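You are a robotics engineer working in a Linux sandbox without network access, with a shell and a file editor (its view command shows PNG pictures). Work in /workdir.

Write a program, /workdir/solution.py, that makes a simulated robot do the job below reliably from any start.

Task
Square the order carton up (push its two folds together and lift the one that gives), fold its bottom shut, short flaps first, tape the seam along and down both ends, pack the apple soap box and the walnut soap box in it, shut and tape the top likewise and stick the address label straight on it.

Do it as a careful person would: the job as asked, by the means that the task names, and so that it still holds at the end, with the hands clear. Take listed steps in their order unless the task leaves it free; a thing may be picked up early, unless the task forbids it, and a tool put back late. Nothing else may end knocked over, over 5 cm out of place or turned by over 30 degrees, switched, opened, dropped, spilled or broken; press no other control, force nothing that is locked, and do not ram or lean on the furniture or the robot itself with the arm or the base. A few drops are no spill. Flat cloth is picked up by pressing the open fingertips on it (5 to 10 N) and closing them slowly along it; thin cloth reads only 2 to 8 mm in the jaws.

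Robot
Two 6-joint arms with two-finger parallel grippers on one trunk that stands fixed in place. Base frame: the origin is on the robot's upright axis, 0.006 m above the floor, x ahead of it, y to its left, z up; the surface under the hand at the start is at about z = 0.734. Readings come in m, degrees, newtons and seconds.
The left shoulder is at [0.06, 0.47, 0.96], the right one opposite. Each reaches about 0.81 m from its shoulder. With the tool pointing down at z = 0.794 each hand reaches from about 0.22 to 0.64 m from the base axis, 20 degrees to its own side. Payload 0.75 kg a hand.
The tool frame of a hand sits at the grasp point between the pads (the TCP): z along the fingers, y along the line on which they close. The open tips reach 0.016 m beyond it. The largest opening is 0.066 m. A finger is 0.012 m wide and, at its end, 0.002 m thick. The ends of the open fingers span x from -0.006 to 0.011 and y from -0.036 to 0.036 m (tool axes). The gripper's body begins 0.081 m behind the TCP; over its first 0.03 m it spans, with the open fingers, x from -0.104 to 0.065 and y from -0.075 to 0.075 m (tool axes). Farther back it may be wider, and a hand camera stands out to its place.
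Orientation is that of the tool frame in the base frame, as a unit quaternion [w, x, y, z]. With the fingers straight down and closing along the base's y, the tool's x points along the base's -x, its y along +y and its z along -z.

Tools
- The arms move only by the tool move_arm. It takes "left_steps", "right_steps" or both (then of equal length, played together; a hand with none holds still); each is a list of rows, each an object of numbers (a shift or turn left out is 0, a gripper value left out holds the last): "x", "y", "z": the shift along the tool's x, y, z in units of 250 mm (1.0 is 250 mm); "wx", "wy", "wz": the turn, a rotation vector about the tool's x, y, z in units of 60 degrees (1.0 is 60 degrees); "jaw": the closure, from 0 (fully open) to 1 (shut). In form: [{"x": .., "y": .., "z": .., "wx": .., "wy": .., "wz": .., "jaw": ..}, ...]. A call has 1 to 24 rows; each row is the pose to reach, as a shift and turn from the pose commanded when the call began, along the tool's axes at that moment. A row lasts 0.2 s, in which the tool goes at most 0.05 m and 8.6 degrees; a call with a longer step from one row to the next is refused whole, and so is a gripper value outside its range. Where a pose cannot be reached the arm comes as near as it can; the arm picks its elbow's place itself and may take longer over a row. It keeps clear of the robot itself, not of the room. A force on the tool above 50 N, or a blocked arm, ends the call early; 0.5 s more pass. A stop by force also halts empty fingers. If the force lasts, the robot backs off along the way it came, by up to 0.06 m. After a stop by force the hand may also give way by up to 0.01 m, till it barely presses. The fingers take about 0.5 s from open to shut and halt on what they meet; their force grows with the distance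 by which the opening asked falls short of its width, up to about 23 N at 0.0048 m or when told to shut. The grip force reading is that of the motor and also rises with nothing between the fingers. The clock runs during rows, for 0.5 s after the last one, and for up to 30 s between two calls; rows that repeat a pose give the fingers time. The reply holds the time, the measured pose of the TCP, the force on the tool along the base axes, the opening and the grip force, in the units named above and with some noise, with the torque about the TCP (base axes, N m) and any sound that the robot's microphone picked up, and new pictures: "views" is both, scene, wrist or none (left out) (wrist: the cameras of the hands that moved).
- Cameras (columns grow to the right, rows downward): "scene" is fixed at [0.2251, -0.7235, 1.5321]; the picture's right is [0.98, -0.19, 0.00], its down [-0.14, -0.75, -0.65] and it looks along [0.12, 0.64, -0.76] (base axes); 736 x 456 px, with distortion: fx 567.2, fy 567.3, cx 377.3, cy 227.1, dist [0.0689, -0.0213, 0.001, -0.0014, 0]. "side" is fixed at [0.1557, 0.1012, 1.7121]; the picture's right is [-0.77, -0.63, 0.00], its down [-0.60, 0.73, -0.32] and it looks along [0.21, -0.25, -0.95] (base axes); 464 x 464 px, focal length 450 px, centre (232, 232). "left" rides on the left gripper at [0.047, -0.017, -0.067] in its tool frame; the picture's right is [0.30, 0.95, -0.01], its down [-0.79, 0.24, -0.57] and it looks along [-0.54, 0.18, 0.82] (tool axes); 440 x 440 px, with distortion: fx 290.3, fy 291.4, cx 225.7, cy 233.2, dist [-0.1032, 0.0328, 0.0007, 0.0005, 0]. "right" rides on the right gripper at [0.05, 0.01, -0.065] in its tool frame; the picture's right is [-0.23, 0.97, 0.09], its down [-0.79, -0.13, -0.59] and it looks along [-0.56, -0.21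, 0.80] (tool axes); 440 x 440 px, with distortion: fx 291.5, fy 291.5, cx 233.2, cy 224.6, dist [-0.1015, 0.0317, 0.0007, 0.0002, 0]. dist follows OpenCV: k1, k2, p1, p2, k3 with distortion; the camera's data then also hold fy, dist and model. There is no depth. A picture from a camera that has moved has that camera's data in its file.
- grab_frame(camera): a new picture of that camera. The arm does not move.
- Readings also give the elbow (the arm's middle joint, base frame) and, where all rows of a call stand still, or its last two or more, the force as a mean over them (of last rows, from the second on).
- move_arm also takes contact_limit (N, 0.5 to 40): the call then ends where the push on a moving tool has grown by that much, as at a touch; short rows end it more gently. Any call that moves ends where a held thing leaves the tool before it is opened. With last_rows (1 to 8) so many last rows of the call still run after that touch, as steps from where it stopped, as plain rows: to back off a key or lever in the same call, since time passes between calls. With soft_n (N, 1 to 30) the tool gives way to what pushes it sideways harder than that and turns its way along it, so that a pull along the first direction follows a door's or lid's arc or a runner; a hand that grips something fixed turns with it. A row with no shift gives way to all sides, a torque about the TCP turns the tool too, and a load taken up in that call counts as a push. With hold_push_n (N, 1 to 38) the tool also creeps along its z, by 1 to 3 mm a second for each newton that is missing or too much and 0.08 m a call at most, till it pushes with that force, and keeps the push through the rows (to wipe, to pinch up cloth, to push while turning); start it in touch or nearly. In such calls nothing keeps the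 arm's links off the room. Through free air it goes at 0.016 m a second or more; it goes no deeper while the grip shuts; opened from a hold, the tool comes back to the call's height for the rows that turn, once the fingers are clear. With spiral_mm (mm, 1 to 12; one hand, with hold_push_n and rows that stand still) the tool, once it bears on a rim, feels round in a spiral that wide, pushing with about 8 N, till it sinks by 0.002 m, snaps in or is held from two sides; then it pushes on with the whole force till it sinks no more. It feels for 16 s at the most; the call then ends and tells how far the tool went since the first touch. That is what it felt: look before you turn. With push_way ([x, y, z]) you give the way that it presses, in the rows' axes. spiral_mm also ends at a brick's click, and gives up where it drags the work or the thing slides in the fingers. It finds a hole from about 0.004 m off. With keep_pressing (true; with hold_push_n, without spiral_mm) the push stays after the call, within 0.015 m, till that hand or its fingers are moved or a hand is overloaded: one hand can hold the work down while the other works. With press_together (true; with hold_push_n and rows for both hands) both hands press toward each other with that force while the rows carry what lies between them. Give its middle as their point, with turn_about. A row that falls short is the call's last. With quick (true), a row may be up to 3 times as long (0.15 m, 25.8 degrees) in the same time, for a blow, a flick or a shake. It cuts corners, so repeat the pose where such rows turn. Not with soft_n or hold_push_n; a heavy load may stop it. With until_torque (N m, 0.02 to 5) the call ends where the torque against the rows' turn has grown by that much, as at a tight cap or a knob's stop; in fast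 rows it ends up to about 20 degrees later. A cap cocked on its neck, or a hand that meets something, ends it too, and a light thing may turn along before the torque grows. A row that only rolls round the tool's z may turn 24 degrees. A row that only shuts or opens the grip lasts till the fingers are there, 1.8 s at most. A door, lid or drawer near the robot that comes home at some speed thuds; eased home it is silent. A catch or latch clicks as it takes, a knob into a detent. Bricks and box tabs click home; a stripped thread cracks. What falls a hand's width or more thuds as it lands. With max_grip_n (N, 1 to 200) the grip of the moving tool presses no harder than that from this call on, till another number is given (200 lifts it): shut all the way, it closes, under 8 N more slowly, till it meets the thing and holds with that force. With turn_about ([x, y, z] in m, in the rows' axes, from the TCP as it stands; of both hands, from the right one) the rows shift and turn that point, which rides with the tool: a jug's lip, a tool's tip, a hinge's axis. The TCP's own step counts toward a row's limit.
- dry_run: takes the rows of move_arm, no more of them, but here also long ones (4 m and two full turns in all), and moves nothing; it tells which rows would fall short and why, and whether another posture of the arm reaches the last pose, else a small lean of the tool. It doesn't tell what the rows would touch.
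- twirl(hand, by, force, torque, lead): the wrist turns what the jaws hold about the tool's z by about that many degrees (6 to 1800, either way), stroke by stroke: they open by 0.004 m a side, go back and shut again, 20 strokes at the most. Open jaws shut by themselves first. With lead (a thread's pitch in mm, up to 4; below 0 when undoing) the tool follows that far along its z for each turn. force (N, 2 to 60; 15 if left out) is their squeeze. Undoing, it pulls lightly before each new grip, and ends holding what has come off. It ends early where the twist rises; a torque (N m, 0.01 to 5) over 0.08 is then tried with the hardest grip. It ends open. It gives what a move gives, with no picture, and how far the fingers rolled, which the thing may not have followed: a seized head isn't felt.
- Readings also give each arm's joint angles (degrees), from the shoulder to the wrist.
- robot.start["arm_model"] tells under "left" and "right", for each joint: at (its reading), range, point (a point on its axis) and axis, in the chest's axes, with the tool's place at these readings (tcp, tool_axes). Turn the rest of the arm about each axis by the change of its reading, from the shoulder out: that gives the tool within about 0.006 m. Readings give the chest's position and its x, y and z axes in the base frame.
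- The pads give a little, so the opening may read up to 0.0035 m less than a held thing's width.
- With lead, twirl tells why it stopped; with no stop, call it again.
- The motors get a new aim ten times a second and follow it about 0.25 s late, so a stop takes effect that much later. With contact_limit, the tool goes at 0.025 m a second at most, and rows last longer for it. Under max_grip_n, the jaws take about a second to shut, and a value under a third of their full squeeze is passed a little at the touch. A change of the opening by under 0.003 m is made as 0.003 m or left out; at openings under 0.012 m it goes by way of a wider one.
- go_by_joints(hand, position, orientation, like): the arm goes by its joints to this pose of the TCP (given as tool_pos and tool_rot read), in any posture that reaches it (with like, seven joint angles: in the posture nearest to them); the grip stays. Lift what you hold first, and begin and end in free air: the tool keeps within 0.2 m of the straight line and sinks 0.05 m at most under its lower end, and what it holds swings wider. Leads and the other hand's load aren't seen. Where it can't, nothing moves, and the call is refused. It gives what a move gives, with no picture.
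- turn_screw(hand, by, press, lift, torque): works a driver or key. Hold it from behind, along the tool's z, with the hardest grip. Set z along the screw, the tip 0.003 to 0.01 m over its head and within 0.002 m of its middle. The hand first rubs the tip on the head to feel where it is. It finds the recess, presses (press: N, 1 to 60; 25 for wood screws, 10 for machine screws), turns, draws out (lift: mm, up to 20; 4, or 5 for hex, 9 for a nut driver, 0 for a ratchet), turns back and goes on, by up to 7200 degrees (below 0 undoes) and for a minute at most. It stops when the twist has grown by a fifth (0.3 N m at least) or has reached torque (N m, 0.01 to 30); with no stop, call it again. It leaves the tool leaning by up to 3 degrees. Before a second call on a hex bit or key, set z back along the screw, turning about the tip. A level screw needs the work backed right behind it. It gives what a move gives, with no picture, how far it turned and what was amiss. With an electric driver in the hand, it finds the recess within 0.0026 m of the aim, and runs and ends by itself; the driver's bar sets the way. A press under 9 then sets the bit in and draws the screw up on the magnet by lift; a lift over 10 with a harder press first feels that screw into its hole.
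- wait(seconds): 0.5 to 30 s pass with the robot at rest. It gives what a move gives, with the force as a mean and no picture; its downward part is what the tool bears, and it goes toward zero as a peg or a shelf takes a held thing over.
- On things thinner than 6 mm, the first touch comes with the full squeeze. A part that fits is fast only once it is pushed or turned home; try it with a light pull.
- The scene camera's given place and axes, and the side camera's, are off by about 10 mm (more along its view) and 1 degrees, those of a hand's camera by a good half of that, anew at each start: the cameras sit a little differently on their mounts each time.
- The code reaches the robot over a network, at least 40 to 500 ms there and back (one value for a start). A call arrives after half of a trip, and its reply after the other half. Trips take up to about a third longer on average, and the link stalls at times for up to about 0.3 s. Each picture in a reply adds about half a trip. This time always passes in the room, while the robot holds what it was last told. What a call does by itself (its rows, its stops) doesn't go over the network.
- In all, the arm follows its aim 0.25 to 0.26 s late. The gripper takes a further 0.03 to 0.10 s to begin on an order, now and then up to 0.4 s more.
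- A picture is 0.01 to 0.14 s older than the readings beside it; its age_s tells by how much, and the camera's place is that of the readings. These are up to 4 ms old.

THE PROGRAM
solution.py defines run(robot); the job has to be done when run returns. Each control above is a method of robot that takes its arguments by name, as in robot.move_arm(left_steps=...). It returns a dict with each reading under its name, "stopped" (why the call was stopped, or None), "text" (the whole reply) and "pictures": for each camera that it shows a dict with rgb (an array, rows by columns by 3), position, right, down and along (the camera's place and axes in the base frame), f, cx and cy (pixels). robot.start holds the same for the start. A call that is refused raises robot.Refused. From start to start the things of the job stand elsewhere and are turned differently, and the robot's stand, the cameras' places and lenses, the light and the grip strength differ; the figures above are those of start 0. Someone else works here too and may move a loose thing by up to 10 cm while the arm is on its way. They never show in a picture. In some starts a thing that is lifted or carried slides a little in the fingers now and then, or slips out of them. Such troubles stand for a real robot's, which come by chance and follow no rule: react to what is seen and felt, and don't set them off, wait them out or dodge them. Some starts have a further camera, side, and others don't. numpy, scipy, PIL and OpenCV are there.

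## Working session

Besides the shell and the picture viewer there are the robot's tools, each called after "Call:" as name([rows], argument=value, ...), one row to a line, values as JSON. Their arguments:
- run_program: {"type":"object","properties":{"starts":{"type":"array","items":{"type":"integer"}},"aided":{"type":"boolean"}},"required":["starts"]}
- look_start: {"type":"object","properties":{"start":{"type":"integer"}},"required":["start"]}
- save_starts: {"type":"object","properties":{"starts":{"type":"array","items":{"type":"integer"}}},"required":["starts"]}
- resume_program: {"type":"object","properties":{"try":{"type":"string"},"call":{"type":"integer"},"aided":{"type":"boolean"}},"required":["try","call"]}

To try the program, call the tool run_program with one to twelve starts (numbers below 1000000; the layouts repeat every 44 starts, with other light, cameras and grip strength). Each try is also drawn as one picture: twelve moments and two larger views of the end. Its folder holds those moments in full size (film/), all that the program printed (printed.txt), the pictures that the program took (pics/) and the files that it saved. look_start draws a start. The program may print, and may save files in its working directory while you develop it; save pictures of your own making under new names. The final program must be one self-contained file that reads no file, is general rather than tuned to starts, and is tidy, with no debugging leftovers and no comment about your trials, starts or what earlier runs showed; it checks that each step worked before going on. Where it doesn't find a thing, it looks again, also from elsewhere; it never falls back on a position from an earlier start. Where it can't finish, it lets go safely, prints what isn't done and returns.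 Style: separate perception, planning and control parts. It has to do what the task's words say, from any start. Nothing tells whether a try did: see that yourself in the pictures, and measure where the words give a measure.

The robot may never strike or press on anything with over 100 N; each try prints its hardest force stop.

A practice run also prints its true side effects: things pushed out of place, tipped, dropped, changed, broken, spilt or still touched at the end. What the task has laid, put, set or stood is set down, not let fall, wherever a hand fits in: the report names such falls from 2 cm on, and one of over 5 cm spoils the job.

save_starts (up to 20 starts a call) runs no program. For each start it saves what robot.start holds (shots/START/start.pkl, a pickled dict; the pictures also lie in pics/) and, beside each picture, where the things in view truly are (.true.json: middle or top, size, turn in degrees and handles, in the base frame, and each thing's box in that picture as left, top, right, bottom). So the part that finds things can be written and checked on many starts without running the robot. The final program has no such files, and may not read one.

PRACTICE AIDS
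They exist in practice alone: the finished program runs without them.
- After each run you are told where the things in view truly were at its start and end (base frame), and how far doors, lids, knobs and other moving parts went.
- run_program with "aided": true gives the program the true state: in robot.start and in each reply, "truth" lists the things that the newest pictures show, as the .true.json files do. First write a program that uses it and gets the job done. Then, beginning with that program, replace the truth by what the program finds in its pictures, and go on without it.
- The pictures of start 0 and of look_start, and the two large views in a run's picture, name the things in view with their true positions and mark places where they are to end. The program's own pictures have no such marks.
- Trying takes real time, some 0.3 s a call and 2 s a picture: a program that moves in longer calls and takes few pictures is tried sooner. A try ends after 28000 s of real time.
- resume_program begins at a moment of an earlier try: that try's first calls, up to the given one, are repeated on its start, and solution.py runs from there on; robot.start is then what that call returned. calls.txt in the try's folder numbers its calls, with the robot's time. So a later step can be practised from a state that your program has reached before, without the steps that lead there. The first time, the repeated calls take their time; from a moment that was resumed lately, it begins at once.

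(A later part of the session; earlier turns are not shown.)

```bash
cd /workdir && cat src/85_steps.py
```

```text
class Job(Worker):
    """The steps of the job. Each looks, plans, acts and checks what came of it."""

    gun_home = held = None  # where the tape gun lay at first, and how it sits in the hand
    pinch = None  # how the fingers sit on the label

    def steps(self):
        return [("find the things", self.survey),
                ("make room", self.make_room),
                ("square the carton up", self.square),
                ("stand it bottom up", self.stand_up),
                ("fold the bottom's short flaps", partial(self.fold, SHORT)),
                ("shut and tape the bottom", self.shut),
                ("put the tape gun back", self.put_gun_back),
                ("turn the carton over", self.turn_over),
                ("pack the apple soap box", partial(self.pack, "apple", -1)),
                ("pack the walnut soap box", partial(self.pack, "walnut", 1)),
                ("fold the top's short flaps", partial(self.fold, SHORT)),
                ("shut and tape the top", self.shut),
                ("put the tape gun back", self.put_gun_back),
                ("leave the tape gun as it lay", self.restore_gun),
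                ("take the label", self.take_label),
                ("lay the label on the carton", self.lay_label),
                ("press the label on", self.press_label)]

    def recover(self):
        """After a step has gone wrong: bring the hands clear, see anew how everything stands, and tidy up."""
        self.let_go()
        if self.planner.table_edge is not None:
            self.things["carton"] = with_flaps_found(self.track("carton"), SHORT + LONG, self.views)
            for name in set(self.things) - {"carton", "leaflet"}:
                if name in Soap.tints and self.things["carton"].below and self.packed(name):
                    del self.things[name]
                else:
                    self.track(name)
            self.tidy()

    def shift(self, name, plan):
        """Push or carry a thing as planned."""
        self.park(*set(HANDS) - set(plan.hands))
        motion, hand = self.reach(f"move the {name}", name, plan.make, **only(plan.choice)), plan.hands[0]
        if name == "gun":
            self.gun_home = self.gun_home or self.things["gun"]
        self.arms.play(motion, 0)
        self.arms.true_up(plan.hands)
        if plan.make is moving:
            self.take_hold(hand, name)
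        self.arms.play(motion, 1)
        ST(*plan.hands)  #D
        if plan.make is moving:
            self.arms.release(hand, motion.keys[-1].gap[0])
        self.arms.play(motion, 2)
        T = motion.keys[-1].work.T[0] @ inverse(motion.keys[0].work.T[0]) @ self.things[name].T
        self.track(name, *plan.hands, x=T[0, 3], y=T[1, 3], yaw=azimuth(T[:3, 0]))

    def tidy(self, *motions):
        """Put the loose things where they are to hand, and out of the way of the work and of these motions."""
        zones = [self.planner.swept(motion) for motion in motions]
        for _ in range(8):
            name, plan = next(((name, plan) for name, plan in tidying_plans(self.planner, zones) if plan), (None, None))
            if not plan:
                break
            self.shift(name, plan)
        D("astray", [name for name in LOOSE if name in self.things and not well_placed(self.planner, name, self.things[name], zones, 0.01)].__repr__())  #D
        self.park(*HANDS)

    def make_room(self):
        for _ in range(6):
            motions = squaring_plan(self.planner, self.things["carton"])
            D("plan", [m.cost for m in motions])  #D
            self.tidy(*motions)
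            if motions[0].make is squaring:
                return
            self.shift("carton", motions[0])

    def square(self):
        raised = 0.0
        for _ in range(7):
            carton = self.things["carton"]
            if carton.corner > 66:
                return
            flat = carton.corner < 14
            motion = self.reach("square the carton up", "carton", squaring, first=[flat], raised=[raised], **SQUARING_CHOICES)
            self.arms.play(motion, 0)
            self.arms.true_up(HANDS, 0.0008)
            ST()  #D
            self.arms.play(motion, 1)
            ST(); self.look(*HANDS); TR()  #D
            wider = self.arms.spread()
            D("wider", wider)  #D
            if flat and abs(wider) > 0.013:  # the pad has lifted the whole carton, or has slid over it
                raised += 0.002 * np.sign(wider)
                self.arms.play(motion, 1, back=True)
                self.arms.play(self.arms.here(HANDS).to(force=0, rows=3).by(np.outer([-0.02, 0.02], carton.T[:3, 0]), step=0.007).by(0.05 * UP))
                self.track("carton", *HANDS)
                continue
            self.arms.play(motion, 2)
            self.arms.wait(2 if flat else 6)
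            ST(); self.look(*HANDS); TR()  #D
            self.arms.play(motion, 3, 4)
            self.track("carton", *HANDS, corner=28 if flat else 78)
            TR(); CK("sq%d" % _)  #D
        raise Trouble("the carton doesn't stay open")

    def move_carton(self, station, after, way):
        goal = station.find(self.planner, self.things["carton"], after, way)
        motion = self.reach("move the carton", "carton", goal=[goal], **way)
        for phase in range(4):
            self.arms.play(motion, phase)
            D("  spread", self.arms.spread())  #D
            if self.arms.spread() < -0.02:
                raise Trouble("the carton is not between the hands")
        self.arms.play(motion, 4)
        self.things["carton"] = goal
        self.track("carton", *HANDS)

    def bring(self, station):
        for _ in range(4):
            carton = self.things["carton"]
            if station.cost(self.planner, carton) < np.inf:
                return
            self.move_carton(station, carton, PUSHING)
        raise Trouble("the carton doesn't get to where it is needed")

    def stand_up(self):
        carton = self.things["carton"]
        if isinstance(carton, LyingCarton):
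            self.move_carton(FOLDING_STATION, Carton(0, 0, 0, carton.table), STANDING_UP)

    def turn_over(self):
        if not self.things["carton"].below:
            self.bring(FLIPPING_STATION)
            self.move_carton(PACKING_STATION, flipped(self.things["carton"]), dict(LIFTING, turn=(180, -180)))

    def fold(self, flaps):
        """Fold the short flaps in together, or the long ones in turn."""
        station, rest, enough = (FOLDING_STATION, 90, 81) if flaps == SHORT else (SHUTTING_STATION, 54, 42)
        for _ in range(6):
            standing = tuple(flap for flap in flaps if self.things["carton"].flaps[flap] < enough)[:1 + (flaps == SHORT)]
            if not standing:
                return
            self.bring(station)
            motion = self.reach("fold the flaps", "carton", **FOLDING[standing])
            self.arms.play(motion, 0)
            self.arms.true_up(HANDS)
            self.arms.play(motion, 1)
            ST(); self.look(); TR(); D("  spread", self.arms.spread())  #D
            self.arms.play(motion, 2)
            self.arms.wait(4)
            ST(); self.look(); TR()  #D
            self.arms.play(motion, 3)
            self.things["carton"] = self.things["carton"].folded(standing, rest)
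            self.things["carton"] = with_flaps_found(self.track("carton", *HANDS), flaps, self.views)
            D("flaps", self.things["carton"].flaps); TR()  #D
        raise Trouble("the flaps don't stay folded")

    def measure_gun(self):
        """The left hand looks how the tape gun sits in the right one."""
        held, ahead = self.held.changed(tool=self.arms.pose("right")), seam_of(self.things["carton"])[1]
        for _ in range(3):
            views = [self.look_at("left", apply(held.T, Gun.roll), (0.25, 0.34), 0.15, unit(-ahead - 0.75 * held.T[:3, 2] - 0.7 * UP))] + self.look()
            found = max((refine(other, views, (9, 6, 4, 2, 1.3, 1), y=0.005) for other in turned(held.moved((0, 0), 14), 21, 7)),
                        key=lambda other: evidence(other, views))
            D("held", found.x, found.y, found.yaw, [np.round(agreement(found, [v]), 2) for v in views], resemblance(found, views)); DRAW("held", views, found)  #D
            if "red tape gun" in PX.fresh: D("  true middle", (apply(inverse(found.T), PX.truth["red tape gun"]["centre"]) * 1e3 - 29 * UP).round())  #D
            if convincing(found, views, tinted=0):
                self.held = found.changed(tool=np.eye(4))
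                self.arms.load["right"] = self.held.solids()
                return
        raise Trouble("the tape gun doesn't sit right in the hand")

    def stroke(self, *without):
        strokes = alternatives(carton=[self.things["carton"]], held=[self.held], pull=[1.2], **TAPING)
        return self.planner.choose("tape the seam", strokes, ["carton", *without], margin=0)

    def put_gun_back(self):
        self.let_go()
        self.track("gun")

    def restore_gun(self):
        for _ in range(3):
            gun = self.things["gun"]
            if np.linalg.norm(gun.place - self.gun_home.place) < 0.032 and abs(wrap(gun.yaw - self.gun_home.yaw)) < 20:
                return self.park("right")
            plan = moving_plan(self.planner, "gun", close_to(self.gun_home))
            if plan:
                self.shift("gun", plan)
        raise Trouble("the tape gun doesn't get back to its place")

    def roll(self, stroke, *phases):
        """Play phases of the taping stroke, pulling harder where the roller falls behind."""
        for phase in phases:
            self.arms.heard = ""
            for attempt in range(5):
                motion = taping(**stroke.choice)
                keys = [key for key in motion.keys if key.phase == phase]
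                motion.keys = keys[-1:] if attempt else keys
                self.arms.play(motion)
                before, wanted, now = (apply(T @ inverse(self.held.grip), Gun.roller) for T in (keys[-2].T[0], keys[-1].T[0], self.arms.pose("right")))
                behind = (wanted - now) @ unit(wanted - before)
                top, a = seam_of(self.things["carton"]); D("  roller", phase, (np.array([a, UP, np.cross(UP, a)]) @ (now - top) * 1e3).round(), "behind", behind, "pull", stroke.choice["pull"])  #D
                if behind < 0.005:
                    break
                stroke.choice["pull"] += min(100 * behind, 2)
            else:
                raise Trouble("the tape gun's roller doesn't get on")
            if "snap" in self.arms.heard and phase in (2, 3) or "rip" not in self.arms.heard:
                raise Trouble("the tape doesn't run off in one piece")

    def tape(self):
        """With the gun at the far end, the left hand shuts the flaps; it makes way when the tape holds them."""
        self.approach(self.stroke())
        self.arms.true_up(["right"])
        self.measure_gun()
        astride = self.reach("hold the flaps down", "carton", **HOLDING_ASTRIDE)
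        self.arms.play(astride, 0)
        self.things["carton"] = self.things["carton"].folded()
        carton = self.track("carton", "left")
        stroke = self.stroke("left")
        beside = self.planner.keeping_clear(self.planner.swept(stroke, work=False))
        aside = beside.choose("hold the carton", alternatives(carton=[carton], **HOLDING_ASIDE), ["carton", "right"], margin=0)
        self.arms.start(stroke)
        self.arms.play(stroke, 0)
        self.roll(stroke, 1, 2)
        self.look("left"); TR()  #D
        self.arms.play(astride, 1)
        self.approach(aside)
        self.arms.true_up(["left"])
        self.arms.play(aside, 0)
        self.roll(stroke, 3, 4)
        self.things["carton"] = carton.folded().changed(taped=True)
        self.arms.play(stroke, 5)
        self.arms.play(stroke, 6)
        self.arms.play(aside, 1)

    def shut(self):
        if self.things["carton"].taped:
            return
        self.fold(LONG)
        self.bring(TAPING_STATION)
        self.park("left")
        CK("long%d" % STEP[0])  #D
        self.take("gun", **TAKING_GUN)
        _, gun, grip = self.carried["right"]
        self.gun_home, self.held = self.gun_home or gun, HeldGun(np.degrees(np.arcsin(grip[0, 2])))
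        self.tape()

    def packed(self, name):
        """Look into the carton from above: does this soap box lie in it?"""
        carton = self.things["carton"]
        view = self.look_at("left", carton.place, (0.3, 0.36), 0.04)
        floor = apply(carton.T, list(product(spread(0.1, 0.01), spread(0.07, 0.01), [0.038])))
        D("  packed", name, view.likeness(floor, Soap.tints[name])[0].sum())  #D
        return view.likeness(floor, Soap.tints[name])[0].sum() > 4

    def pack(self, name, slot):
        if name not in self.things:
            return
        self.bring(PACKING_STATION)
        self.park("right")
        self.take(name, **TAKING_SOAP)
        self.look("left")  #D
        motion = self.reach("reach into the carton", "carton", hand=["left"], slot=[slot], **PACKING)
        self.arms.play(motion, 0)
        ST("left"); self.look("left"); TR()  #D
        soap = self.carried.pop("left")[1]
        self.arms.release("left")
        self.arms.play(motion, 1)
        if not self.packed(name):
            self.things[name] = soap
            raise Trouble(f"the {name} soap box is not in the carton")

    def take_label(self):
        self.track("carton")
        self.bring(LABEL_STATION)
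        self.park("right")
        motion = self.reach("take the label", "feeder", **TAKING_LABEL)
        self.arms.play(motion, 0)
        self.arms.true_up(["left"])
        self.arms.grip("left")
        self.arms.play(motion, 1)
        self.pinch = label_grip(motion.choice["swing"], motion.choice["roll"])
        self.arms.carry("left", Label.local_solids.at(inverse(self.pinch) @ about(0 * X, X, -SAG) @ pose(Label.length / 2 * Y)), 0)

    def measure_label(self, bend):
        """The right hand looks how the label sits in the left one, which holds it at this slope."""
        tool = self.arms.pose("left")
        T = self.arms.load["left"].at(tool).T[0]
        views = [self.look_at("right", T[:3, 3], (0.2, 0.3), 0.15, unit(-T[:3, 2] - UP))] + self.look()
        label = Label(*T[:2, 3], azimuth(T[:3, 0]), T[2, 3]).changed(slope=bend + SAG)
        variants = [variant.changed(droop=droop) for variant in turned(label, 24, 4) for droop in spread(8, 8)]
        label = locate(variants, views, (0.02, 0.02), 0.005, table=0.005, slope=6, droop=6)
        CMP("label", label, views)  #D
        if resemblance(label, views) < 0.4:
            raise Trouble("the label is not in the hand")
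        self.pinch = inverse(label.changed(droop=0).T @ pose(-Label.length / 2 * Y, rotation(X, label.slope - bend))) @ tool

    def lay_label(self):
        """The right hand holds the label's far end down while the left fingers come off its glue."""
        choice = self.reach("lay the label on the carton", "carton", grip=[self.pinch], **LAYING_LABEL).choice
        self.measure_label(choice["bend"])
        carton = self.track("carton", "right")
        motion = laying_label(carton, **dict(choice, grip=self.pinch))
        self.arms.start(motion)
        self.arms.play(motion, 0)
        spots = [(0.045 * choice["way"], 0.04), (0.025 * choice["way"], 0.04)]
        press = self.planner.choose("hold the label down", alternatives(carton=[carton], hand=["right"], spots=[spots], **PRESSING), ["carton"])
        self.approach(press)
        self.arms.play(press, 0)
        self.arms.carry("left", Boxes(), 0)
        self.arms.play(motion, 1)
        self.arms.play(press, 1)

    def press_label(self):
        self.park("left")
        spots = [(way * along, gap) for way, gap in ((1, 0.018), (-1, 0.052)) for along in spread(0.048, 0.016)]
        self.arms.play(self.reach("press the label on", "carton", hand=["right"], spots=[spots], **PRESSING))
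        top, ahead = seam_of(self.things["carton"])
        self.look_at("right", top, (0.24, 0.3), 0.1)
        carton = self.track("carton", "right")
        label = follow(Label(*top[:2], carton.yaw + 90, top[2]), self.views, wide=0)
        CMP("label", label, self.views)  #D
        self.park("right")
        if not convincing(label, self.views) or abs(wrap(label.yaw - carton.yaw, 90)) > 6:
            raise Trouble("the label doesn't lie straight on the carton")
```

```bash
cd /workdir && cat src/70_control.py src/80_job.py src/90_run.py
```

```text
# ======================================================================================
# Control
# ======================================================================================

ROW_NAMES, ROW_UNITS = ("x", "y", "z", "wx", "wy", "wz"), np.repeat([0.25, np.pi / 3], 3)


class Slipped(Trouble):
    """What a hand held has left it."""


class Arms:
    """Moves the arms along planned paths, making up for the friction and softness of their joints."""

    def __init__(self, robot, models):
        self.robot, self.reading, self.models = robot, robot.start, models
        self.aim = {hand: self.read_pose(hand) for hand in HANDS}  # the pose last commanded
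        self.goal = {hand: self.joints(hand) for hand in HANDS}  # the posture that it should bring about
        self.gap = dict.fromkeys(HANDS, OPEN)
        self.force = dict.fromkeys(HANDS, np.zeros(3))
        self.load = dict.fromkeys(HANDS, Boxes())  # what is carried, in the tool's frame, from its heavy middle to its working end
        self.weight = dict.fromkeys(HANDS, 0.0)
        self.sense = dict.fromkeys(HANDS, np.zeros(6))  # which way each joint last moved
        self.trim = dict.fromkeys(HANDS, np.zeros((2, 6)))  # the lag beyond the model's, for either sense
        self.heard = ""

    def read_pose(self, hand):
        return pose(self.reading[hand + "_tool_pos"], Rotation.from_quat(np.roll(self.reading[hand + "_tool_rot"], -1)).as_matrix())

    def joints(self, hand):
        return np.radians(np.delete(self.reading[hand + "_joint angles"], 2))

    def opening(self, hand):
        return self.reading[hand + "_finger_gap"]

    def flipped(self, hand):
        """Is the wrist bent backward?"""
        return (self.goal[hand] + self.models[hand].offsets)[4] < 0

    def give(self, hand, q, force):
        """How far the joints give when the hand bears its load and pushes with this force."""
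        if not len(self.load[hand].half):
            return self.models[hand].give(q, force)
        middle, end = self.load[hand].T[[0, -1], :3, 3]
        return self.models[hand].give(q, self.weight[hand] * UP, middle) + self.models[hand].give(q, force, end)

    def posture(self, hand):
        """The joint readings, less what the joints give unseen under load."""
        return self.joints(hand) - FLEX * self.give(hand, self.joints(hand), self.force[hand])

    def pose(self, hand):
        """Where the tool truly is."""
        return self.models[hand].forward(self.posture(hand))

    def target(self, hand):
        """Where the tool is meant to be."""
        return self.models[hand].forward(self.goal[hand])

    def spread(self):
        """How much farther apart the hands are than they are meant to be."""
        return np.subtract(*(np.linalg.norm((T("left") - T("right"))[:3, 3]) for T in (self.pose, self.target)))

    def boxes(self, hand):
        return self.models[hand].boxes(self.joints(hand), self.opening(hand), load=self.load[hand])

    def free(self, hand):
        return not len(self.load[hand].half) and not self.force[hand].any()

    def restate(self, hand):
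        """Command the aim outright, so that the rows that follow count from a known pose."""
        T = self.aim[hand]
        try:
            self.reading = self.robot.go_by_joints(hand=hand, position=T[:3, 3].tolist(), like=list(self.reading[hand + "_joint angles"]),
                                                   orientation=np.roll(Rotation.from_matrix(T[:3, :3]).as_quat(), 1).tolist())
        except self.robot.Refused:
            pass

    def command(self, hand, q, force, sense):
        """The pose to command so that the arm takes the posture q while the fingertips push with the force."""
        model = self.models[hand]
        trim = (self.trim[hand] * (1 + np.outer([-1, 1], sense))).sum(0) / 2
        q = np.clip(q + (1 + FLEX) * self.give(hand, q, force) - model.lag(q, sense) - trim, *(LIMITS + [0.01, -0.01]).T)
        return Arm(hand).forward(np.maximum(q, [-9, -9, 0.36, -9, -9, -9]))

    def follow(self, tracks, **options):
        """Play a track of (posture, opening, force) for each of the given hands."""
        hands, rows = list(tracks), []
        last = [(self.aim[hand], self.goal[hand], self.sense[hand]) for hand in hands]
        for states in zip(*tracks.values()):
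            senses = [np.clip(sense + (q - goal) / 0.003, -1, 1) for (q, _, _), (_, goal, sense) in zip(states, last)]
            aims = np.array([self.command(hand, q, force, sense) for hand, (q, _, force), sense in zip(hands, states, senses)])
            rows.append((aims, states, senses))
            last = [(aim, q, sense) for aim, (q, _, _), sense in zip(aims, states, senses)]
        while rows:
            before = [np.array([self.aim[hand] for hand in hands])] + [row[0] for row in rows]
            rows = [(aims, *row[1:]) for start, row in zip(before, rows) for aims in steps(start, row[0], 0.049, 8.5)]
            rows = rows[self.send(hands, rows[:24], **options):]

    def send(self, hands, rows, **call):
        """One call of move_arm; gives how many of the rows were played."""
        for k, hand in enumerate(hands):
            moves = twist(inverse(self.aim[hand]) @ np.array([aims[k] for aims, _, _ in rows])) / ROW_UNITS
            call[hand + "_steps"] = [dict(zip(ROW_NAMES, move), jaw=float(np.clip(1 - states[k][1] / OPEN, 0, 1)))
                                     for move, (_, states, _) in zip(moves.tolist(), rows)]
        self.reading = self.robot.move_arm(**call)
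        self.heard += str(self.reading.get("heard"))
        stopped, where = self.reading["stopped"], re.search(r"stopped in row (\d+)", self.reading["text"])
        played = min(max(int(where.group(1)), 1), len(rows)) if stopped and where else len(rows)
        for hand, aim, state, sense in zip(hands, *rows[played - 1]):
            self.aim[hand], self.sense[hand] = self.read_pose(hand) if stopped else aim, sense
            self.goal[hand], self.gap[hand], self.force[hand] = state
        if stopped and ("left the tool" not in stopped or any(len(self.load[hand].half) for hand in hands)):
            for hand in hands:
                self.goal[hand], self.force[hand] = self.joints(hand), np.zeros(3)
            raise (Slipped if "left the tool" in stopped else Trouble)(stopped)
        return played - bool(stopped)

    def travel(self, hand, path, gap, speed=1.0):
        """Go along a path in joint space, starting and ending softly."""
        T = Arm(hand).forward(path)
        work = np.maximum(effort(T[:-1], T[1:], 0.044, 7.7), np.degrees(abs(np.diff(path, axis=0))).max(1) / 12) / speed
        count = int(work.sum()) + 3
        pace = np.minimum(np.minimum(np.arange(count) + 1, count - np.arange(count)), 3)
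        marks = np.cumsum(pace) / pace.sum() * work.sum()
        rows = np.transpose([np.interp(marks, np.r_[0, np.cumsum(work)], joint) for joint in path.T])
        self.trim[hand] = self.trim[hand] * (count < 5)
        self.follow({hand: [(q, gap if 2 * k >= count - 3 else self.gap[hand], np.zeros(3)) for k, q in enumerate(rows)]})

    def play(self, motion, *phases, back=False):
        """Play a motion, or some phases of it, from where the hands are."""
        tracks = {hand: [] for hand in motion.hands}
        T, force, gap = (np.array([now(hand) for hand in motion.hands]) for now in (self.target, self.force.get, self.gap.get))
        for key in motion.keys[::-1 if back else 1]:
            if key.phase in phases or not phases:
                way = steps(T, key.T, key.step, key.turn, key.rows)
                for part, poses in zip(np.arange(1, len(way) + 1) / len(way), way):
                    for hand, at, push, opening in zip(motion.hands, poses, force + part * (key.force - force), gap + part * (key.gap - gap)):
                        q = self.models[hand].backward(at, self.flipped(hand))
                        if headroom(q) < -3:
                            raise Trouble(f"the {hand} arm doesn't reach")
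                        tracks[hand].append((q, opening, push))
                T, force, gap = key.T, key.force, key.gap
        self.follow(tracks)

    def here(self, hands, **how):
        """A motion that begins where the hands are."""
        hands = (hands,) if isinstance(hands, str) else hands
        return Motion(hands, *([now(hand) for hand in hands] for now in (self.target, self.gap.get)), force=[self.force[hand] for hand in hands], **how)

    def true_up(self, hands, tolerance=0.0012):
        """In free air: correct the command till the joints read as they should."""
        for _ in range(3):
            astray = [hand for hand in hands if effort(self.pose(hand), self.target(hand), tolerance, 1) > 1]
            for hand in astray:
                off, sense = self.posture(hand) - self.goal[hand], self.sense[hand]
                self.trim[hand] = self.trim[hand] + off * np.clip(1 + 0.6 * np.outer([-1, 1], sense), 0, 1)
                self.sense[hand] = np.where(abs(off) > 0.002, -np.sign(off), sense)
            if astray:
                self.follow({hand: [(self.goal[hand], self.gap[hand], self.force[hand])] for hand in astray})

    def start(self, motion):
        """From close by, come exactly to where a motion begins."""
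        self.play(Motion(motion.hands, motion.keys[0].T, motion.keys[0].gap))
        self.true_up(motion.hands)

    def grip(self, hand, force=200):
        self.follow({hand: [(self.goal[hand], 0.0, self.force[hand])] * 6}, max_grip_n=force)

    def carry(self, hand, load, weight):
        self.load[hand], self.weight[hand] = load, weight

    def release(self, hand, gap=OPEN):
        self.load[hand] = Boxes()
        self.follow({hand: [(self.goal[hand], gap, self.force[hand])] * 3}, max_grip_n=200)

    def wait(self, seconds):
        self.reading = self.robot.wait(seconds=seconds)


# ======================================================================================
# The job
# ======================================================================================

TABLE_GUESS = 0.737
SEARCHES = {  # where on the table to search: the thing at the middle of that area, its half size, turns and step
    "carton": (LyingCarton(0.39, -0.13, -90, TABLE_GUESS), (0.22, 0.3), (42, 3.5), 0.012),
    "leaflet": (Leaflet(0.75, -0.15, -90, TABLE_GUESS), (0.2, 0.4), (40, 4), 0.012),
    "feeder": (Feeder(0.5, 0.15, -90, TABLE_GUESS), (0.27, 0.4), (64, 8), 0.009),
    "gun": (Gun(0.46, -0.55, 10, TABLE_GUESS), (0.22, 0.22), (77, 7), 0.009),
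    **{name: (Soap(0.45, 0.1, 0, TABLE_GUESS).changed(tint=tint), (0.3, 0.45), (84, 12), 0.007) for name, tint in Soap.tints.items()}}


class Worker:
    """Looking and reaching, as all steps of the job use them."""

    def __init__(self, robot):
        self.robot, self.things, self.views = robot, {}, []
        self.carried = {}  # for a hand: the name of a thing, how it lay, and the hand's pose on it
        self.calibration = Calibration(robot.start["pictures"])
        self.fixed = [name for name in self.calibration.cameras if name not in HANDS]
        self.arms = Arms(robot, self.calibration.arms)
        self.planner = Planner(self.arms, self.things)
        self.mounts = {hand: inverse(self.arms.read_pose(hand)) @ self.view(hand, robot.start).given for hand in HANDS}

    def view(self, camera, reply=None, margin=0.008):
        picture = (reply or self.robot.grab_frame(camera=camera))["pictures"][camera]
        joints, gaps = ({hand: read(hand) for hand in HANDS} for read in (self.arms.joints, self.arms.opening))
        return self.calibration.prepare(View(camera, picture, joints, gaps), margin)

    def look(self, *hands, margin=0.008):
        return [self.view(camera, margin=margin) for camera in (*self.fixed, *hands)]

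    def go(self, hand, q, gap=None):
        gap = self.arms.gap[hand] if gap is None else gap
        if abs(q - self.arms.goal[hand]).max() > 0.002 or gap != self.arms.gap[hand]:
            path = self.planner.route(hand, q, max(gap, self.arms.gap[hand]))
            self.arms.travel(hand, path, gap, 0.6 if len(self.arms.load[hand].half) else 1.0)

    def approach(self, motion):
        """Bring the hands to where a motion begins, the one whose place is free first."""
        moves = list(zip(motion.hands, (q[0] for q in motion.q), motion.keys[0].gap))
        moves.sort(key=lambda move: -self.arms.models[move[0]].boxes(*move[1:]).clearance(self.arms.boxes(OTHER[move[0]])))
        for move in moves:
            self.go(*move)

    def park(self, *hands):
        for hand in hands:
            q = np.radians([-25 if hand == "right" else 0, -62, 150, 0, 55, 0])
            if abs(q - self.arms.goal[hand]).max() > 0.01:
                self.go(hand, q)
                self.arms.restate(hand)

    def look_at(self, hand, target, distances=(0.25, 0.4), slant=0.4, way=-UP):
        poses = self.planner.viewpoints(hand, self.mounts[hand], target, distances, slant, 250, way)
        self.approach(self.planner.choose("look there", poses, margin=0.03))
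        return self.view(hand)

    def search(self, name, views):
        thing, half, turns, step = SEARCHES[name]
        table = self.things["carton"].table if self.things else TABLE_GUESS
        return locate(turned(thing.changed(table=table), *turns), views, half, step, 5)

    def track(self, name, *hands, **expected):
        """Find a thing where it is expected, else round about, else from other places. Gives it as it is now."""
        thing = self.things[name] = self.things[name].changed(**expected)
        views = self.look(*hands)
        for wide in (0, 1, 1, 2, 2):
            found = follow(thing, views, wide)
            CMP(name, found, views)  #D
            if convincing(found, views):
                self.things[name], self.views = found, views
                return found
            if wide:
                free = [hand for hand in HANDS if self.arms.free(hand)]
                if not free:
                    break
                hand = min(free, key=lambda hand: np.linalg.norm(Arm(hand).shoulder - thing.place))
                self.park(*set(free) - {hand})
                views = [self.look_at(hand, thing.solids().corners().mean((0, 1)), (0.3, 0.45))] + self.look()
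        raise Trouble(f"the {name} is not to be seen")

    def notice_changes(self):
        """Has a loose thing gone from its place to another one that the last views show?"""
        moved = False
        for name in {*LOOSE, "feeder"} & set(self.things):
            thing = self.things[name]
            if not convincing(thing, self.views):
                found = follow(thing, self.views, 1)
                if convincing(found, self.views) and apart(found, thing) > 0.012 and agreement(found, self.views)[0] > 0.6:
                    D("moved!", name); CMP(name, found, self.views)  #D
                    self.things[name], moved = found, True
        return moved

    def reach(self, purpose, name, make, **choices):
        """Choose a motion on a thing and go to its start. Look again from there, and start anew if anything has moved."""
        for _ in range(4):
            before = self.things[name]
            motion = self.planner.choose(purpose, self.planner.options(name, before, make, **choices), [name])
            D(purpose, {k: v for k, v in motion.choice.items() if np.isscalar(v) or k == 'styles'}, motion.cost)  #D
            self.approach(motion)
            if apart(before, self.track(name, *filter(self.arms.free, motion.hands))) < 0.01 and not self.notice_changes():
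                motion = next(alternatives(make, self.things[name], **only(motion.choice)))
                self.arms.start(motion)
                return motion
        raise Trouble(f"the {name} doesn't stay where it is")

    def holds(self, hand, thing):
        return abs(self.arms.opening(hand) + 0.001 - thing.breadth) < 0.006

    def take_hold(self, hand, name):
        self.arms.grip(hand, self.things[name].squeeze)
        if not self.holds(hand, self.things[name]):
            raise Trouble(f"the {name} is not between the fingers")

    def take(self, name, **skill):
        motion = self.reach(f"take the {name}", name, **skill)
        hand, thing = motion.hands[0], self.things[name]
        self.arms.play(motion, 0)
        self.arms.true_up([hand])
        self.take_hold(hand, name)
        self.carried[hand] = name, self.things.pop(name), motion.grip
        self.arms.carry(hand, thing.solids().at(inverse(thing.T @ motion.grip)), thing.weight)
        self.arms.play(motion, 1)

    def put_back(self, hand):
        """Lay what the hand carries where it lay, or else find where it has fallen."""
        name, thing, grip = self.carried[hand]
        if self.holds(hand, thing):
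            motion = self.planner.choose(f"put the {name} back", alternatives(laying, thing=close_to(thing), hand=[hand], grip=[grip]), margin=0)
            self.approach(motion)
            self.arms.true_up([hand])
            self.arms.play(motion, 0)
            self.things[name] = motion.choice["thing"]
        else:
            motion, below = None, self.arms.pose(hand) @ inverse(grip)
            self.things[name] = thing.changed(x=below[0, 3], y=below[1, 3], yaw=azimuth(below[:3, 0]))
        del self.carried[hand]
        self.arms.release(hand, thing.gap)
        if motion:
            self.arms.play(motion, 1)

    def withdraw(self):
        """Stop pushing, let go of what is not being carried, and draw the hands back from whatever they touch."""
        self.arms.play(self.arms.here(HANDS).to(force=0, rows=4))
        for hand in HANDS:
            if self.arms.free(hand) and self.arms.opening(hand) > self.arms.gap[hand] + 0.003:
                self.arms.release(hand, min(self.arms.opening(hand) + 0.02, OPEN))
            if self.arms.boxes(hand).clearance(self.planner.obstacles([hand])) < 0.015:
                self.arms.play(self.planner.retreat(hand))

    def let_go(self):
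        """From whatever the hands were doing, put down what they carry and bring them clear."""
        self.withdraw()
        self.park(*set(HANDS) - set(self.carried))
        for hand in list(self.carried):
            self.put_back(hand)
            self.park(hand)

    def calibration_views(self, hand, carton, count=7):
        """Pictures of the flat carton from postures that differ as much as they can."""
        postures = np.zeros((0, 6))
        for farthest, slant in ((0.45, 0.6), (0.55, 0.8), (0.62, 0.9), (0.7, 0.9)):
            if len(postures) < 30:
                poses = self.planner.viewpoints(hand, self.mounts[hand], carton.middle[:3, 3], (farthest - 0.17, farthest), slant, 400)
                q = np.reshape([motion.q[0][0] for motion in self.planner.feasible(poses, margin=0.05)], (-1, 6))
                postures = np.vstack([postures, q[(headroom(q) > 10) & (abs(q[:, 3]) < 1.7) & (abs(q[:, 4]) > 0.25)]])
        chosen = [postures[0]]
        for _ in range(count):
            chosen.append(postures[np.linalg.norm((postures[:, None] - chosen) * [2, 2, 2, 1, 1.5, 0.6], axis=2).min(1).argmax()])
        views = []
        for q in sorted(chosen[1:], key=lambda q: q[5]):
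            self.go(hand, q)
            views.append(self.view(hand, margin=0.025))
        self.park(hand)
        return views

    def calibrate(self):
        """Find the errors of the arms' and cameras' readings, and the table's height, from the flat carton."""
        self.things.clear()
        first = self.search("carton", [self.view(self.fixed[0], self.robot.start, 0.025)])
        self.things.update(carton=first, unexplored=Unexplored(0, 0, 0, TABLE_GUESS))
        for hand in HANDS:
            self.arms.restate(hand)
        self.park(*HANDS)
        for enough in (0.72, 0.62, 0.5):
            views = self.look(margin=0.025)
            finds = [refine(first, views[:1])] + [self.search("carton", [view]) for view in views]
            carton = max(finds, key=lambda find: max(evidence(find, [view]) for view in views) * resemblance(find, views))
            for hand in HANDS:
                views += self.calibration_views(hand, carton)
            carton = self.calibration.begin(carton, views, self.mounts)
            CMP("carton", carton, views)  #D
            if all(agreement(carton, [view for view in views if view.name == hand])[0] > enough for hand in HANDS):
                self.things["carton"] = carton
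                return views
            self.calibration.adopt(0 * self.calibration.x)
            first = carton
        raise Trouble("the flat carton is not to be found")

    def survey(self):
        """Find all the things and the table's edge, and refine the calibration on them."""
        earlier = self.calibrate()
        views, missing, table = self.look(), list(SEARCHES)[1:], self.things["carton"].table
        for scatter in (0, 0.1, 0.1):
            for hand, spots in (("left", ((0.42, 0.28), (0.42, 0.05))), ("right", ((0.46, -0.53),))):
                spots = self.planner.random.uniform(-scatter, scatter, 2) + spots
                views += [self.look_at(hand, np.array([x, y, table]), (0.4, 0.48), 0.25) for x, y in spots]
                self.park(hand)
            for name in list(missing):
                thing = self.search(name, views)
                CMP(name, thing, views)  #D
                if convincing(thing, views):
                    self.things[name] = thing
                    missing.remove(name)
            if not missing:
                break
        if set(missing) - {"leaflet"}:
            raise Trouble("not to be found: " + ", ".join(missing))
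        del self.things["unexplored"]
        things = self.calibration.improve(list(self.things.values()), earlier + views, (3, 2, 1.5, 1))
        self.things.update(zip(list(self.things), things))
        self.planner.table_edge = table_edge(things, earlier + views)
        D("edge", self.planner.table_edge[:2, [0, 3]].ravel())  #D


def run(robot):
    job = Job(robot)

    def succeeds(*actions):
        try:
            for action in actions:
                action()
        except (Trouble, robot.Refused) as trouble:
            D(traceback.format_exc())  #D
            print("Trouble:", trouble)
            return False
        return True

    for k, (_, step) in enumerate(job.steps()):
        if not succeeds(step) and not any(succeeds(job.recover, step) for _ in range(3)):
            succeeds(job.let_go) or succeeds(job.withdraw)
            print("Not done:", "; ".join(words for words, _ in job.steps()[k:]))
            return
    print("The carton is packed, taped and labelled.")
```

```bash
cd /workdir && cat src/60_planning.py; cat /tmp/x1.py; cat build.sh; cat dev/harness.py
```

```text
# ======================================================================================
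# Planning: motions, the choice among them, and ways through free air
# ======================================================================================

JOINT_COST = np.array([1.0, 1.0, 1.0, 0.6, 0.7, 0.6])
ROOM_WALLS = Boxes.spanning((0.82, 1, -1.2, 1, 0.5, 2), (-0.5, 1, 0.6, 0.8, 0.5, 2))


def headroom(q):
    """How many degrees the joints are from their limits and the arm from full stretch."""
    room = np.minimum((q - LIMITS[:, 0]).min(-1), (LIMITS[:, 1] - q).min(-1))
    return np.nan_to_num(np.minimum(np.degrees(room), np.degrees(q[..., 2]) - 24), nan=-99)


class Motion:
    """What one hand or both are to do, as a series of keys in one or more phases.

    A key holds, for each hand, its pose T, its opening and the force with which it pushes; the pace at which the key
    is approached (step and turn for a row, least number of rows); and work, the thing that is handled, as boxes.
    """

    def __init__(self, hands, T, gap, work=Boxes(), force=0.0, cost=0.0):
        self.hands = (hands,) if isinstance(hands, str) else tuple(hands)
        self.keys, self.phase, self.cost, self.breadth = [], 0, cost, 0.0
        self.q, self.make, self.choice, self.grip, self.load, self.around = None, None, None, None, {}, Boxes()
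        self.to(T, gap, force, work)

    def to(self, T=None, gap=None, force=None, work=None, step=0.02, turn=6, rows=1, carry=False):
        """Go on to a further key; what is left out stays as it was. With carry, the work moves with the first hand."""
        count, last = len(self.hands), self.keys[-1] if self.keys else None
        T = last.T if T is None else np.reshape(T, (count, 4, 4))
        gap = last.gap if gap is None else np.broadcast_to(gap, count)
        force = last.force if force is None else np.broadcast_to(force, (count, 3))
        work = last.work if work is None else work
        way = steps(last.T, T, 0.04, 20) if last else [T]
        for part, poses in zip(np.arange(1, len(way) + 1) / len(way), way):
            self.keys.append(SimpleNamespace(
                T=poses, gap=gap, force=force if part == 1 else last.force + part * (force - last.force), phase=self.phase,
                work=work.at(poses[0] @ inverse(last.T[0])) if carry else work, step=step, turn=turn, rows=rows))
        return self

    def by(self, shift, **how):
        return self.to(shifted(self.keys[-1].T, shift), **how)

    def then(self):
        """Begin the next phase."""
        self.phase += 1
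        return self

    def series(self, name):
        return np.array([getattr(key, name) for key in self.keys])

    def gaps(self):
        """The openings, which are no narrower than what is held."""
        return np.maximum(self.series("gap"), self.breadth)

    def work(self):
        return Boxes(np.array([key.work.T for key in self.keys]), self.keys[0].work.half)


def alternatives(make, *things, **choices):
    """The motions that make gives for these things, for every combination of the choices."""
    for values in product(*choices.values()):
        choice = dict(zip(choices, values))
        motion = make(*things, **choice)
        if motion:
            motion.make, motion.choice = make, choice
            yield motion


def only(choice):
    """A choice that has been made, in the form of choices."""
    return {name: [value] for name, value in choice.items()}


def path_over(nodes, free):
    """A free path from the first posture to the second by way of the others, whose links are checked only when needed."""
    def line(i, j):
        return np.linspace(nodes[i], nodes[j], int(np.degrees(np.linalg.norm(nodes[j] - nodes[i])) / 3) + 2)

    @lru_cache(None)
    def linked(i, j):
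        return free(line(i, j)).all()

    cost = (((nodes[:, None] - nodes) * JOINT_COST) ** 2).sum(2) + 0.01
    for _ in range(150):
        onward, way = shortest_path(cost, "D", indices=1, return_predecessors=True)[1], [0]
        if onward[0] < 0:
            break
        while way[-1] != 1 and linked(way[-1], onward[way[-1]]):
            way.append(onward[way[-1]])
        if way[-1] == 1:
            path, i = [nodes[:1]], 0
            while i != 1:
                j = next(j for j in way[::-1] if linked(i, j))
                path, i = path + [line(i, j)[1:]], j
            return np.vstack(path)
        cost[way[-1], onward[way[-1]]] = cost[onward[way[-1]], way[-1]] = np.inf
    return None


class Planner:
    """Chooses among motions, and finds ways to them, that keep the arms clear of the room, the things and each other."""

    def __init__(self, arms, things):
        self.arms, self.things = arms, things
        self.random = np.random.default_rng(0)
        self.table_edge = None

    def on_table(self, points):
        """How far all the points lie inside the table's edge."""
        return apply(inverse(self.table_edge), points)[..., 0].min()

    def furniture(self, without=()):
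        return sum((thing.solids() for name, thing in self.things.items() if name not in without), STAND + ROOM_WALLS)

    def obstacles(self, moving, without=()):
        table = Boxes.spanning((0, 1, -1.2, 1, 0.5, self.things["carton"].table))
        return sum((self.arms.boxes(hand) for hand in HANDS if hand not in (*moving, *without)), self.furniture(without) + table)

    def postures(self, motion):
        """Choose how each wrist is bent. Gives the cost of that, which is infinite where the arm can't follow."""
        T, total = motion.series("T"), 0.0
        motion.q = []
        for k, hand in enumerate(motion.hands):
            both = [self.arms.models[hand].backward(T[:, k], flipped) for flipped in (False, True)]
            costs = [np.inf, np.inf]
            for flipped, q in enumerate(both):
                room, jump = headroom(q).min(), abs(np.diff(q, axis=0)).max(initial=0)
                if room > 3 and jump < 0.9:
                    travel = np.linalg.norm((q[0] - self.arms.goal[hand]) * JOINT_COST)
                    costs[flipped] = 0.05 * max(15 - room, 0) + max(jump - 0.5, 0) + 0.15 * travel
            flipped = int(costs[1] < costs[0])
            motion.q.append(both[flipped])
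            total += min(costs)
        return total

    def tightness(self, motion, obstacles, furniture, margin):
        """The cost of the narrow places on a motion, which is infinite where it would hit something."""
        gaps, count = motion.gaps(), len(motion.hands)
        work, load = motion.work(), {**self.arms.load, **motion.load}
        whole, bodies = ([self.arms.models[hand].boxes(motion.q[k], gaps[:, k], tips, load[hand] if tips or not len(work.half) else Boxes())
                          for k, hand in enumerate(motion.hands)] for tips in (True, False))
        room = min(min(bodies[k].clearance(obstacles).min(), whole[k].clearance(furniture + motion.around).min()) for k in range(count))
        if count == 2 and room > margin:
            room = min(room, whole[0].clearance(whole[1]).min() - 0.005)
        if room < margin:
            return np.inf
        near = min(body.clearance(work, 0.02).min() for body in bodies)
        swept = work.clearance(furniture, 0.03)
        if near < 0 or swept.min() < min(0.008, swept[0] - 0.002):
            return np.inf
        return 40 * max(margin + 0.025 - room, 0) + 60 * max(0.012 - near, 0) + 40 * (0.03 - swept.min())

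    def feasible(self, motions, without=(), margin=0.005, only_better=False):
        """The motions that can be done, with their costs completed; the things named don't count as obstacles."""
        obstacles = {hands: self.obstacles(hands, without) for hands in (HANDS[:1], HANDS[1:], HANDS)}
        furniture, best = self.furniture(without), np.inf
        for motion in sorted(motions, key=lambda motion: motion.cost):
            if motion.cost < best:
                motion.cost += self.postures(motion)
            if motion.cost < best:
                motion.cost += self.tightness(motion, obstacles[motion.hands], furniture, margin)
            if motion.cost < best:
                best = motion.cost if only_better else best
                yield motion

    def options(self, name, thing, make, **choices):
        """The alternatives of a motion. Where each hand has its styles, only the best of either hand are paired."""
        if "styles" not in choices:
            yield from alternatives(make, thing, **choices)
            return
        styles = choices.pop("styles")
        for values in product(*choices.values()):
            choice, best = {key: [value] for key, value in zip(choices, values)}, []
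            for hand in HANDS:
                alone = alternatives(make, thing, styles=[{hand: style} for style in styles] * all(best), **choice)
                best.append([motion.choice["styles"] for motion in sorted(self.feasible(alone, (name, *HANDS)), key=lambda m: m.cost)[:4]])
            yield from alternatives(make, thing, styles=[{**left, **right} for left, right in product(*best)], **choice)

    def best(self, motions, without=(), margin=0.005):
        return min(self.feasible(motions, without, margin, only_better=True), key=lambda motion: motion.cost, default=None)

    def choose(self, purpose, motions, without=(), margin=0.005):
        motion = self.best(motions, without, margin)
        if not motion:
            raise Trouble("no way to " + purpose)
        return motion

    def swept(self, motion, work=True):
        """The space that arms and work take up, key by key."""
        arms = zip(motion.hands, motion.q, motion.gaps().T)
        return sum((self.arms.models[hand].boxes(q, gap, load=motion.load.get(hand, Boxes())) for hand, q, gap in arms),
                   motion.work() if work else Boxes())

    def given(self, **things):
        """A planner for which these things are there, or are so."""
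        other = copy.copy(self)
        other.things = dict(self.things, **things)
        return other

    def keeping_clear(self, zone):
        """A planner that also avoids a swept space."""
        boxes = Boxes(zone.T.reshape(-1, 4, 4), np.tile(zone.half, (len(zone.T), 1)))
        return self.given(zone=Thing(0, 0, 0, 0).changed(local_solids=boxes))

    def route(self, hand, goal, gap):
        """A path in joint space: straight if that is free, else over a random road map, with less margin if need be."""
        model, obstacles = self.arms.models[hand], self.obstacles([hand])
        ends = np.array([self.arms.goal[hand], goal])

        def room(q):
            return model.boxes(q, gap, load=self.arms.load[hand]).clearance(obstacles)

        def free(q):
            away = np.linalg.norm((q[:, None] - ends) * JOINT_COST, axis=2)
            return room(q) >= np.minimum(margin, (room_at_ends - 0.003 + margin * away).min(1))

        room_at_ends = room(ends)
        for count, margin in ((0, 0.035), (200, 0.035), (500, 0.025), (800, 0.015)):
            along = np.clip(self.random.uniform(-0.5, 1.5, (count, 1)) + self.random.normal(0, 0.2, (count, 6)), 0, 1)
            aside = self.random.normal([0, -0.6, -0.1, 0, 0, 0], [0.5, 0.3, 0.35, 0.4, 0.5, 0.3], (count, 6)) * (0.8 + count / 700)
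            lifts = pose(self.random.normal(UP, 0.5, (count // 6, 3)) * self.random.uniform(0.02, 0.3, (count // 6, 1)))
            nodes = np.vstack([ends[0] + (goal - ends[0]) * along + self.random.uniform(0, 1, (count, 1)) * aside,
                               *(model.backward(lifts @ model.forward(q), q[4] < -model.offsets[4]) for q in ends)])
            nodes = np.vstack([ends, nodes[headroom(nodes) > 4]])
            path = path_over(nodes[free(nodes)], free)
            if path is not None:
                return path
        raise Trouble(f"no free way for the {hand} arm")

    def retreat(self, hand):
        """A short, straight motion that gains the hand as much room as it can."""
        T, model = self.arms.target(hand), self.arms.models[hand]
        ways = unit([-T[:3, 2], *product((-1, 0, 1), (-1, 0, 1), (0.2, 1, 3))])
        q = model.backward(shifted(T, np.multiply.outer((0.01, 0.03, 0.06), ways)), self.arms.flipped(hand))
        room = model.boxes(np.nan_to_num(q), self.arms.opening(hand), load=self.arms.load[hand]).clearance(self.obstacles([hand]))
        gains = np.where(headroom(q) > 0, room, -1).sum(0) + 0.005 * ways[:, 2]
        return self.arms.here(hand).by(0.06 * ways[gains.argmax()], step=0.008)

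    def viewpoints(self, hand, mount, target, distances, slant=0.5, count=150, way=-UP):
        """Poses from which the hand's camera looks at the target, past its fingers and roughly this way."""
        for _ in range(count):
            sight = unit(self.random.normal(0, slant, 3) * [1, 1, 0] + way)
            camera = pose(target - sight * self.random.uniform(*distances), axes(sight, heading(self.random.uniform(0, 360))))
            yield Motion(hand, camera @ pose(R=spin(0, -0.15)) @ inverse(mount), self.arms.gap[hand], cost=0.6 * np.linalg.norm(sight - way) / slant)
def experiment(job):
    motion = job.reach("square the carton up", "carton", squaring, **SQUARING_CHOICES)
    job.arms.play(motion, 0); job.arms.true_up(HANDS, 0.0008); job.arms.play(motion, 1); ST(); job.look(); TR()
    STEPWISE(job, motion, 2,3,4, cams=job.fixed)
#!/bin/bash
# build.sh final | build.sh [LAST step count] [RESUME ck path] [experiment file]
cd /workdir
if [ "$1" = final ]; then cat src/*.py | grep -v '#D$' > solution.py; else
cat src/*.py dev/harness.py dev/why.py > solution.py
echo "LAST = ${1:-99}; RESUME = '/workdir/${2}'" >> solution.py
[ -n "$3" ] && cat "$3" >> solution.py
[ -n "$2" ] && python -c "
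import pickle,sys
exec(open('/workdir/solution.py').read()); n,k,j=pickle.load(open(RESUME,'rb')); print('resume at call',n,'step',k,'clock',j.arms.reading['clock'])"
fi
python -m py_compile solution.py && wc -l solution.py


# ---- dev harness ----
import pickle, sys, types, traceback, time, glob, os
np.set_printoptions(precision=3, suppress=True, linewidth=200)
_m = types.ModuleType('sol'); sys.modules['sol'] = _m
for _k, _v in list(globals().items()):
    if isinstance(_v, type) and _v.__module__ == Worker.__module__ or _k == 'Worker': setattr(_m, _k, _v)
for _v in list(vars(_m).values()):
    if isinstance(_v, type): _v.__module__ = 'sol'
class Proxy:
    def __init__(s, r): s.r = r; s.start = r.start; s.Refused = r.Refused; s.n = 0; s.truth = {}; s.fresh = set(); s.note(r.start); s.job = None; s.log = open('log.pkl', 'wb'); s.nv = 0
    def note(s, r):
        for t in r.get('truth') or []: n = t['name'].replace('order carton ', ''); s.truth[n] = t; s.fresh.add(n)
    def __getattr__(s, name):
        def call(**k):
            s.n += 1; r = getattr(s.r, name)(**k)
            if name != 'grab_frame': s.fresh = set()
            s.note(r); a = s.job.arms
            if name == 'grab_frame':
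                c = k['camera']; pic = dict(r['pictures'][c]); pic['rgb'] = cv2.imencode('.png', pic['rgb'], [cv2.IMWRITE_PNG_COMPRESSION, 1])[1]
                e = dict(n=s.n, cam=c, pic=pic, truth=r.get('truth'), read={k: v for k, v in a.reading.items() if k not in ('pictures', 'text', 'truth')}, force=dict(a.force), things={n: (type(t).__name__, vars(t)) for n, t in s.job.things.items()}, cal=s.job.calibration.x, seats=getattr(s.job.calibration, 'seats', None), cams=s.job.calibration.cameras)
            else:
                e = dict(n=s.n, call=name, read={k: v for k, v in r.items() if k not in ('pictures', 'truth')}, hands=[h for h in HANDS if h + '_steps' in k])
                if r.get('stopped') or r.get('heard'): D('!', r.get('stopped') or '', r.get('heard') or '')
            pickle.dump(e, s.log); s.log.flush()
            return r
        return call
_dbg = None
def D(*a):
    _dbg.write('%d %.0fs ' % (PX.n, PX.job.arms.reading['clock']) + ' '.join(str(np.round(x, 3) if isinstance(x, float) else x) for x in a) + '\n'); _dbg.flush()
def TR(tag=''):
    T = PX.truth; S = sorted(PX.fresh)
    D('  >>', tag, ' '.join(''.join(w[0] for w in n.replace('back', 'K').split()) + '=%.0f' % T[n]['now'] for n in S if abs(T[n].get('now', 0)) > 2 and n not in ('back wall', 'right wall')), *[(n[:8], T[n]['centre'], T[n].get('yaw'), T[n].get('tilt')) for n in SHOW if n in S])
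def ST(*hands):
    a = PX.job.arms
    for h in hands or HANDS: D('  ', h[0], a.pose(h)[:3, 3], 'err', ((a.pose(h) - a.target(h))[:3, 3] * 1e3).round(), '%.0fdeg' % effort(a.pose(h), a.target(h), 9, 1), 'F', a.reading[h + '_wrist_force'], 'gap', a.opening(h))
def DRAW(tag, views, *things):
    ims = []
    for v in views:
        im = v.rgb.copy(); im[~v.clear, 2] = im[~v.clear, 2] // 2 + 70; P = np.vstack([t.outline().points[v.sees(t.outline(), t.solids())] for t in things]); u = v.project(P)
        lo, hi = np.clip(u.min(0) - 25, 0, v.size - 60).astype(int), np.clip(u.max(0) + 25, 60, v.size).astype(int); sc = 500 / (hi - lo).max()
        im = cv2.warpAffine(im, np.array([[sc, 0, -sc * lo[0]], [0, sc, -sc * lo[1]]]), (500, 500), flags=cv2.INTER_CUBIC)
        for p in (u - lo) * sc:
            if abs(p).max() < 3000: cv2.circle(im, tuple((p * 8).astype(int)), 7, (0, 255, 0), -1, cv2.LINE_AA, 3)
        cv2.putText(im, '%d %s' % (PX.n, tag), (3, 15), 0, .5, (255, 255, 255)); ims.append(im)
    cv2.imwrite('d%03d_%s.jpg' % (PX.n, tag), np.hstack(ims)[:, :, ::-1])
TRUE = {'carton': 'order carton', 'feeder': 'label feeder', 'gun': 'red tape gun', 'apple': 'apple soap box', 'walnut': 'walnut soap box', 'label': 'address label'}
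def CMP(name, t, views):
    g = PX.truth.get(TRUE.get(name)); o = ''
    if g and (TRUE[name] in PX.fresh or name == 'feeder'):
        C = t.solids().T[[0, 2], :3, 3] if name == 'carton' else [t.place + UP * g['size'][2] / 2]
        o = ('err', min(((c - g['centre']) * 1e3 for c in C), key=np.linalg.norm).round(), '%.1f' % wrap(t.yaw - g['yaw'], 180))
    D('  see', name, {k: round(float(v), 3 if k in 'xytable' else 1) for k, v in vars(t).items() if np.isscalar(v)}, 'agr', [(round(float(a), 2), int(n)) for a, n in (agreement(t, [v]) for v in views)], 'res %.2f' % resemblance(t, views), *o); DRAW(name, views, t)
def CK(tag):
    j = PX.job; keep = j.robot; j.robot = j.arms.robot = None; views = vars(j).pop('views', None)
    pickle.dump((PX.n, STEP[0], j), open('ck_%s.pkl' % tag, 'wb')); j.robot = j.arms.robot = keep; D('CK', tag)
    if views is not None: j.views = views
SHOW = ['order carton']; STEP = [0]; TRIES = 3
def run(robot):
    global PX, _dbg
    PX = Proxy(robot); _dbg = open('dbg.txt', 'w'); first = 0; t0 = time.process_time()
    if robot.start['clock'] > 0:
        PX.n, first, job = pickle.load(open(RESUME, 'rb')); job.robot = job.arms.robot = PX
        assert abs(job.arms.reading['clock'] - robot.start['clock']) < 40, (job.arms.reading['clock'], robot.start['clock'])
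        if 'left_tool_pos' in robot.start: job.arms.reading = robot.start
    else: job = Job(PX)
    PX.job = job; STEP[0] = first
    try:
        for k, (words, step) in list(enumerate(job.steps()))[first:LAST]:
            STEP[0] = k; D('=====', k, words)
            for attempt in range(TRIES):
                try:
                    if attempt: job.recover(); CK('%dr%d' % (k, attempt))
                    step(); break
                except (Trouble, robot.Refused) as e:
                    if attempt == TRIES - 1: raise
                    D('TROUBLE', repr(e), [l.name for l in traceback.extract_tb(e.__traceback__)][1:]); print('step', k, repr(e)[:100]); job.look(); TR()
            STEP[0] = k + 1; CK(str(k + 1))
        if 'experiment' in globals(): experiment(job)
    except Exception as e:
        D(traceback.format_exc()); print('FAILED in step', STEP[0], repr(e)[:150])
    print('clock %.0f calls %d cpu %.0f' % (job.arms.reading['clock'], PX.n, time.process_time() - t0))
def STEPWISE(job, motion, *phases, every=1, cams=('scene',)):
    keys = [k for k in motion.keys if k.phase in phases or not phases]
    for i in range(0, len(keys), every):
        m = copy.copy(motion); m.keys = keys[i:i + every]; job.arms.play(m); ST(*motion.hands); [job.view(c) for c in cams]; TR()
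```

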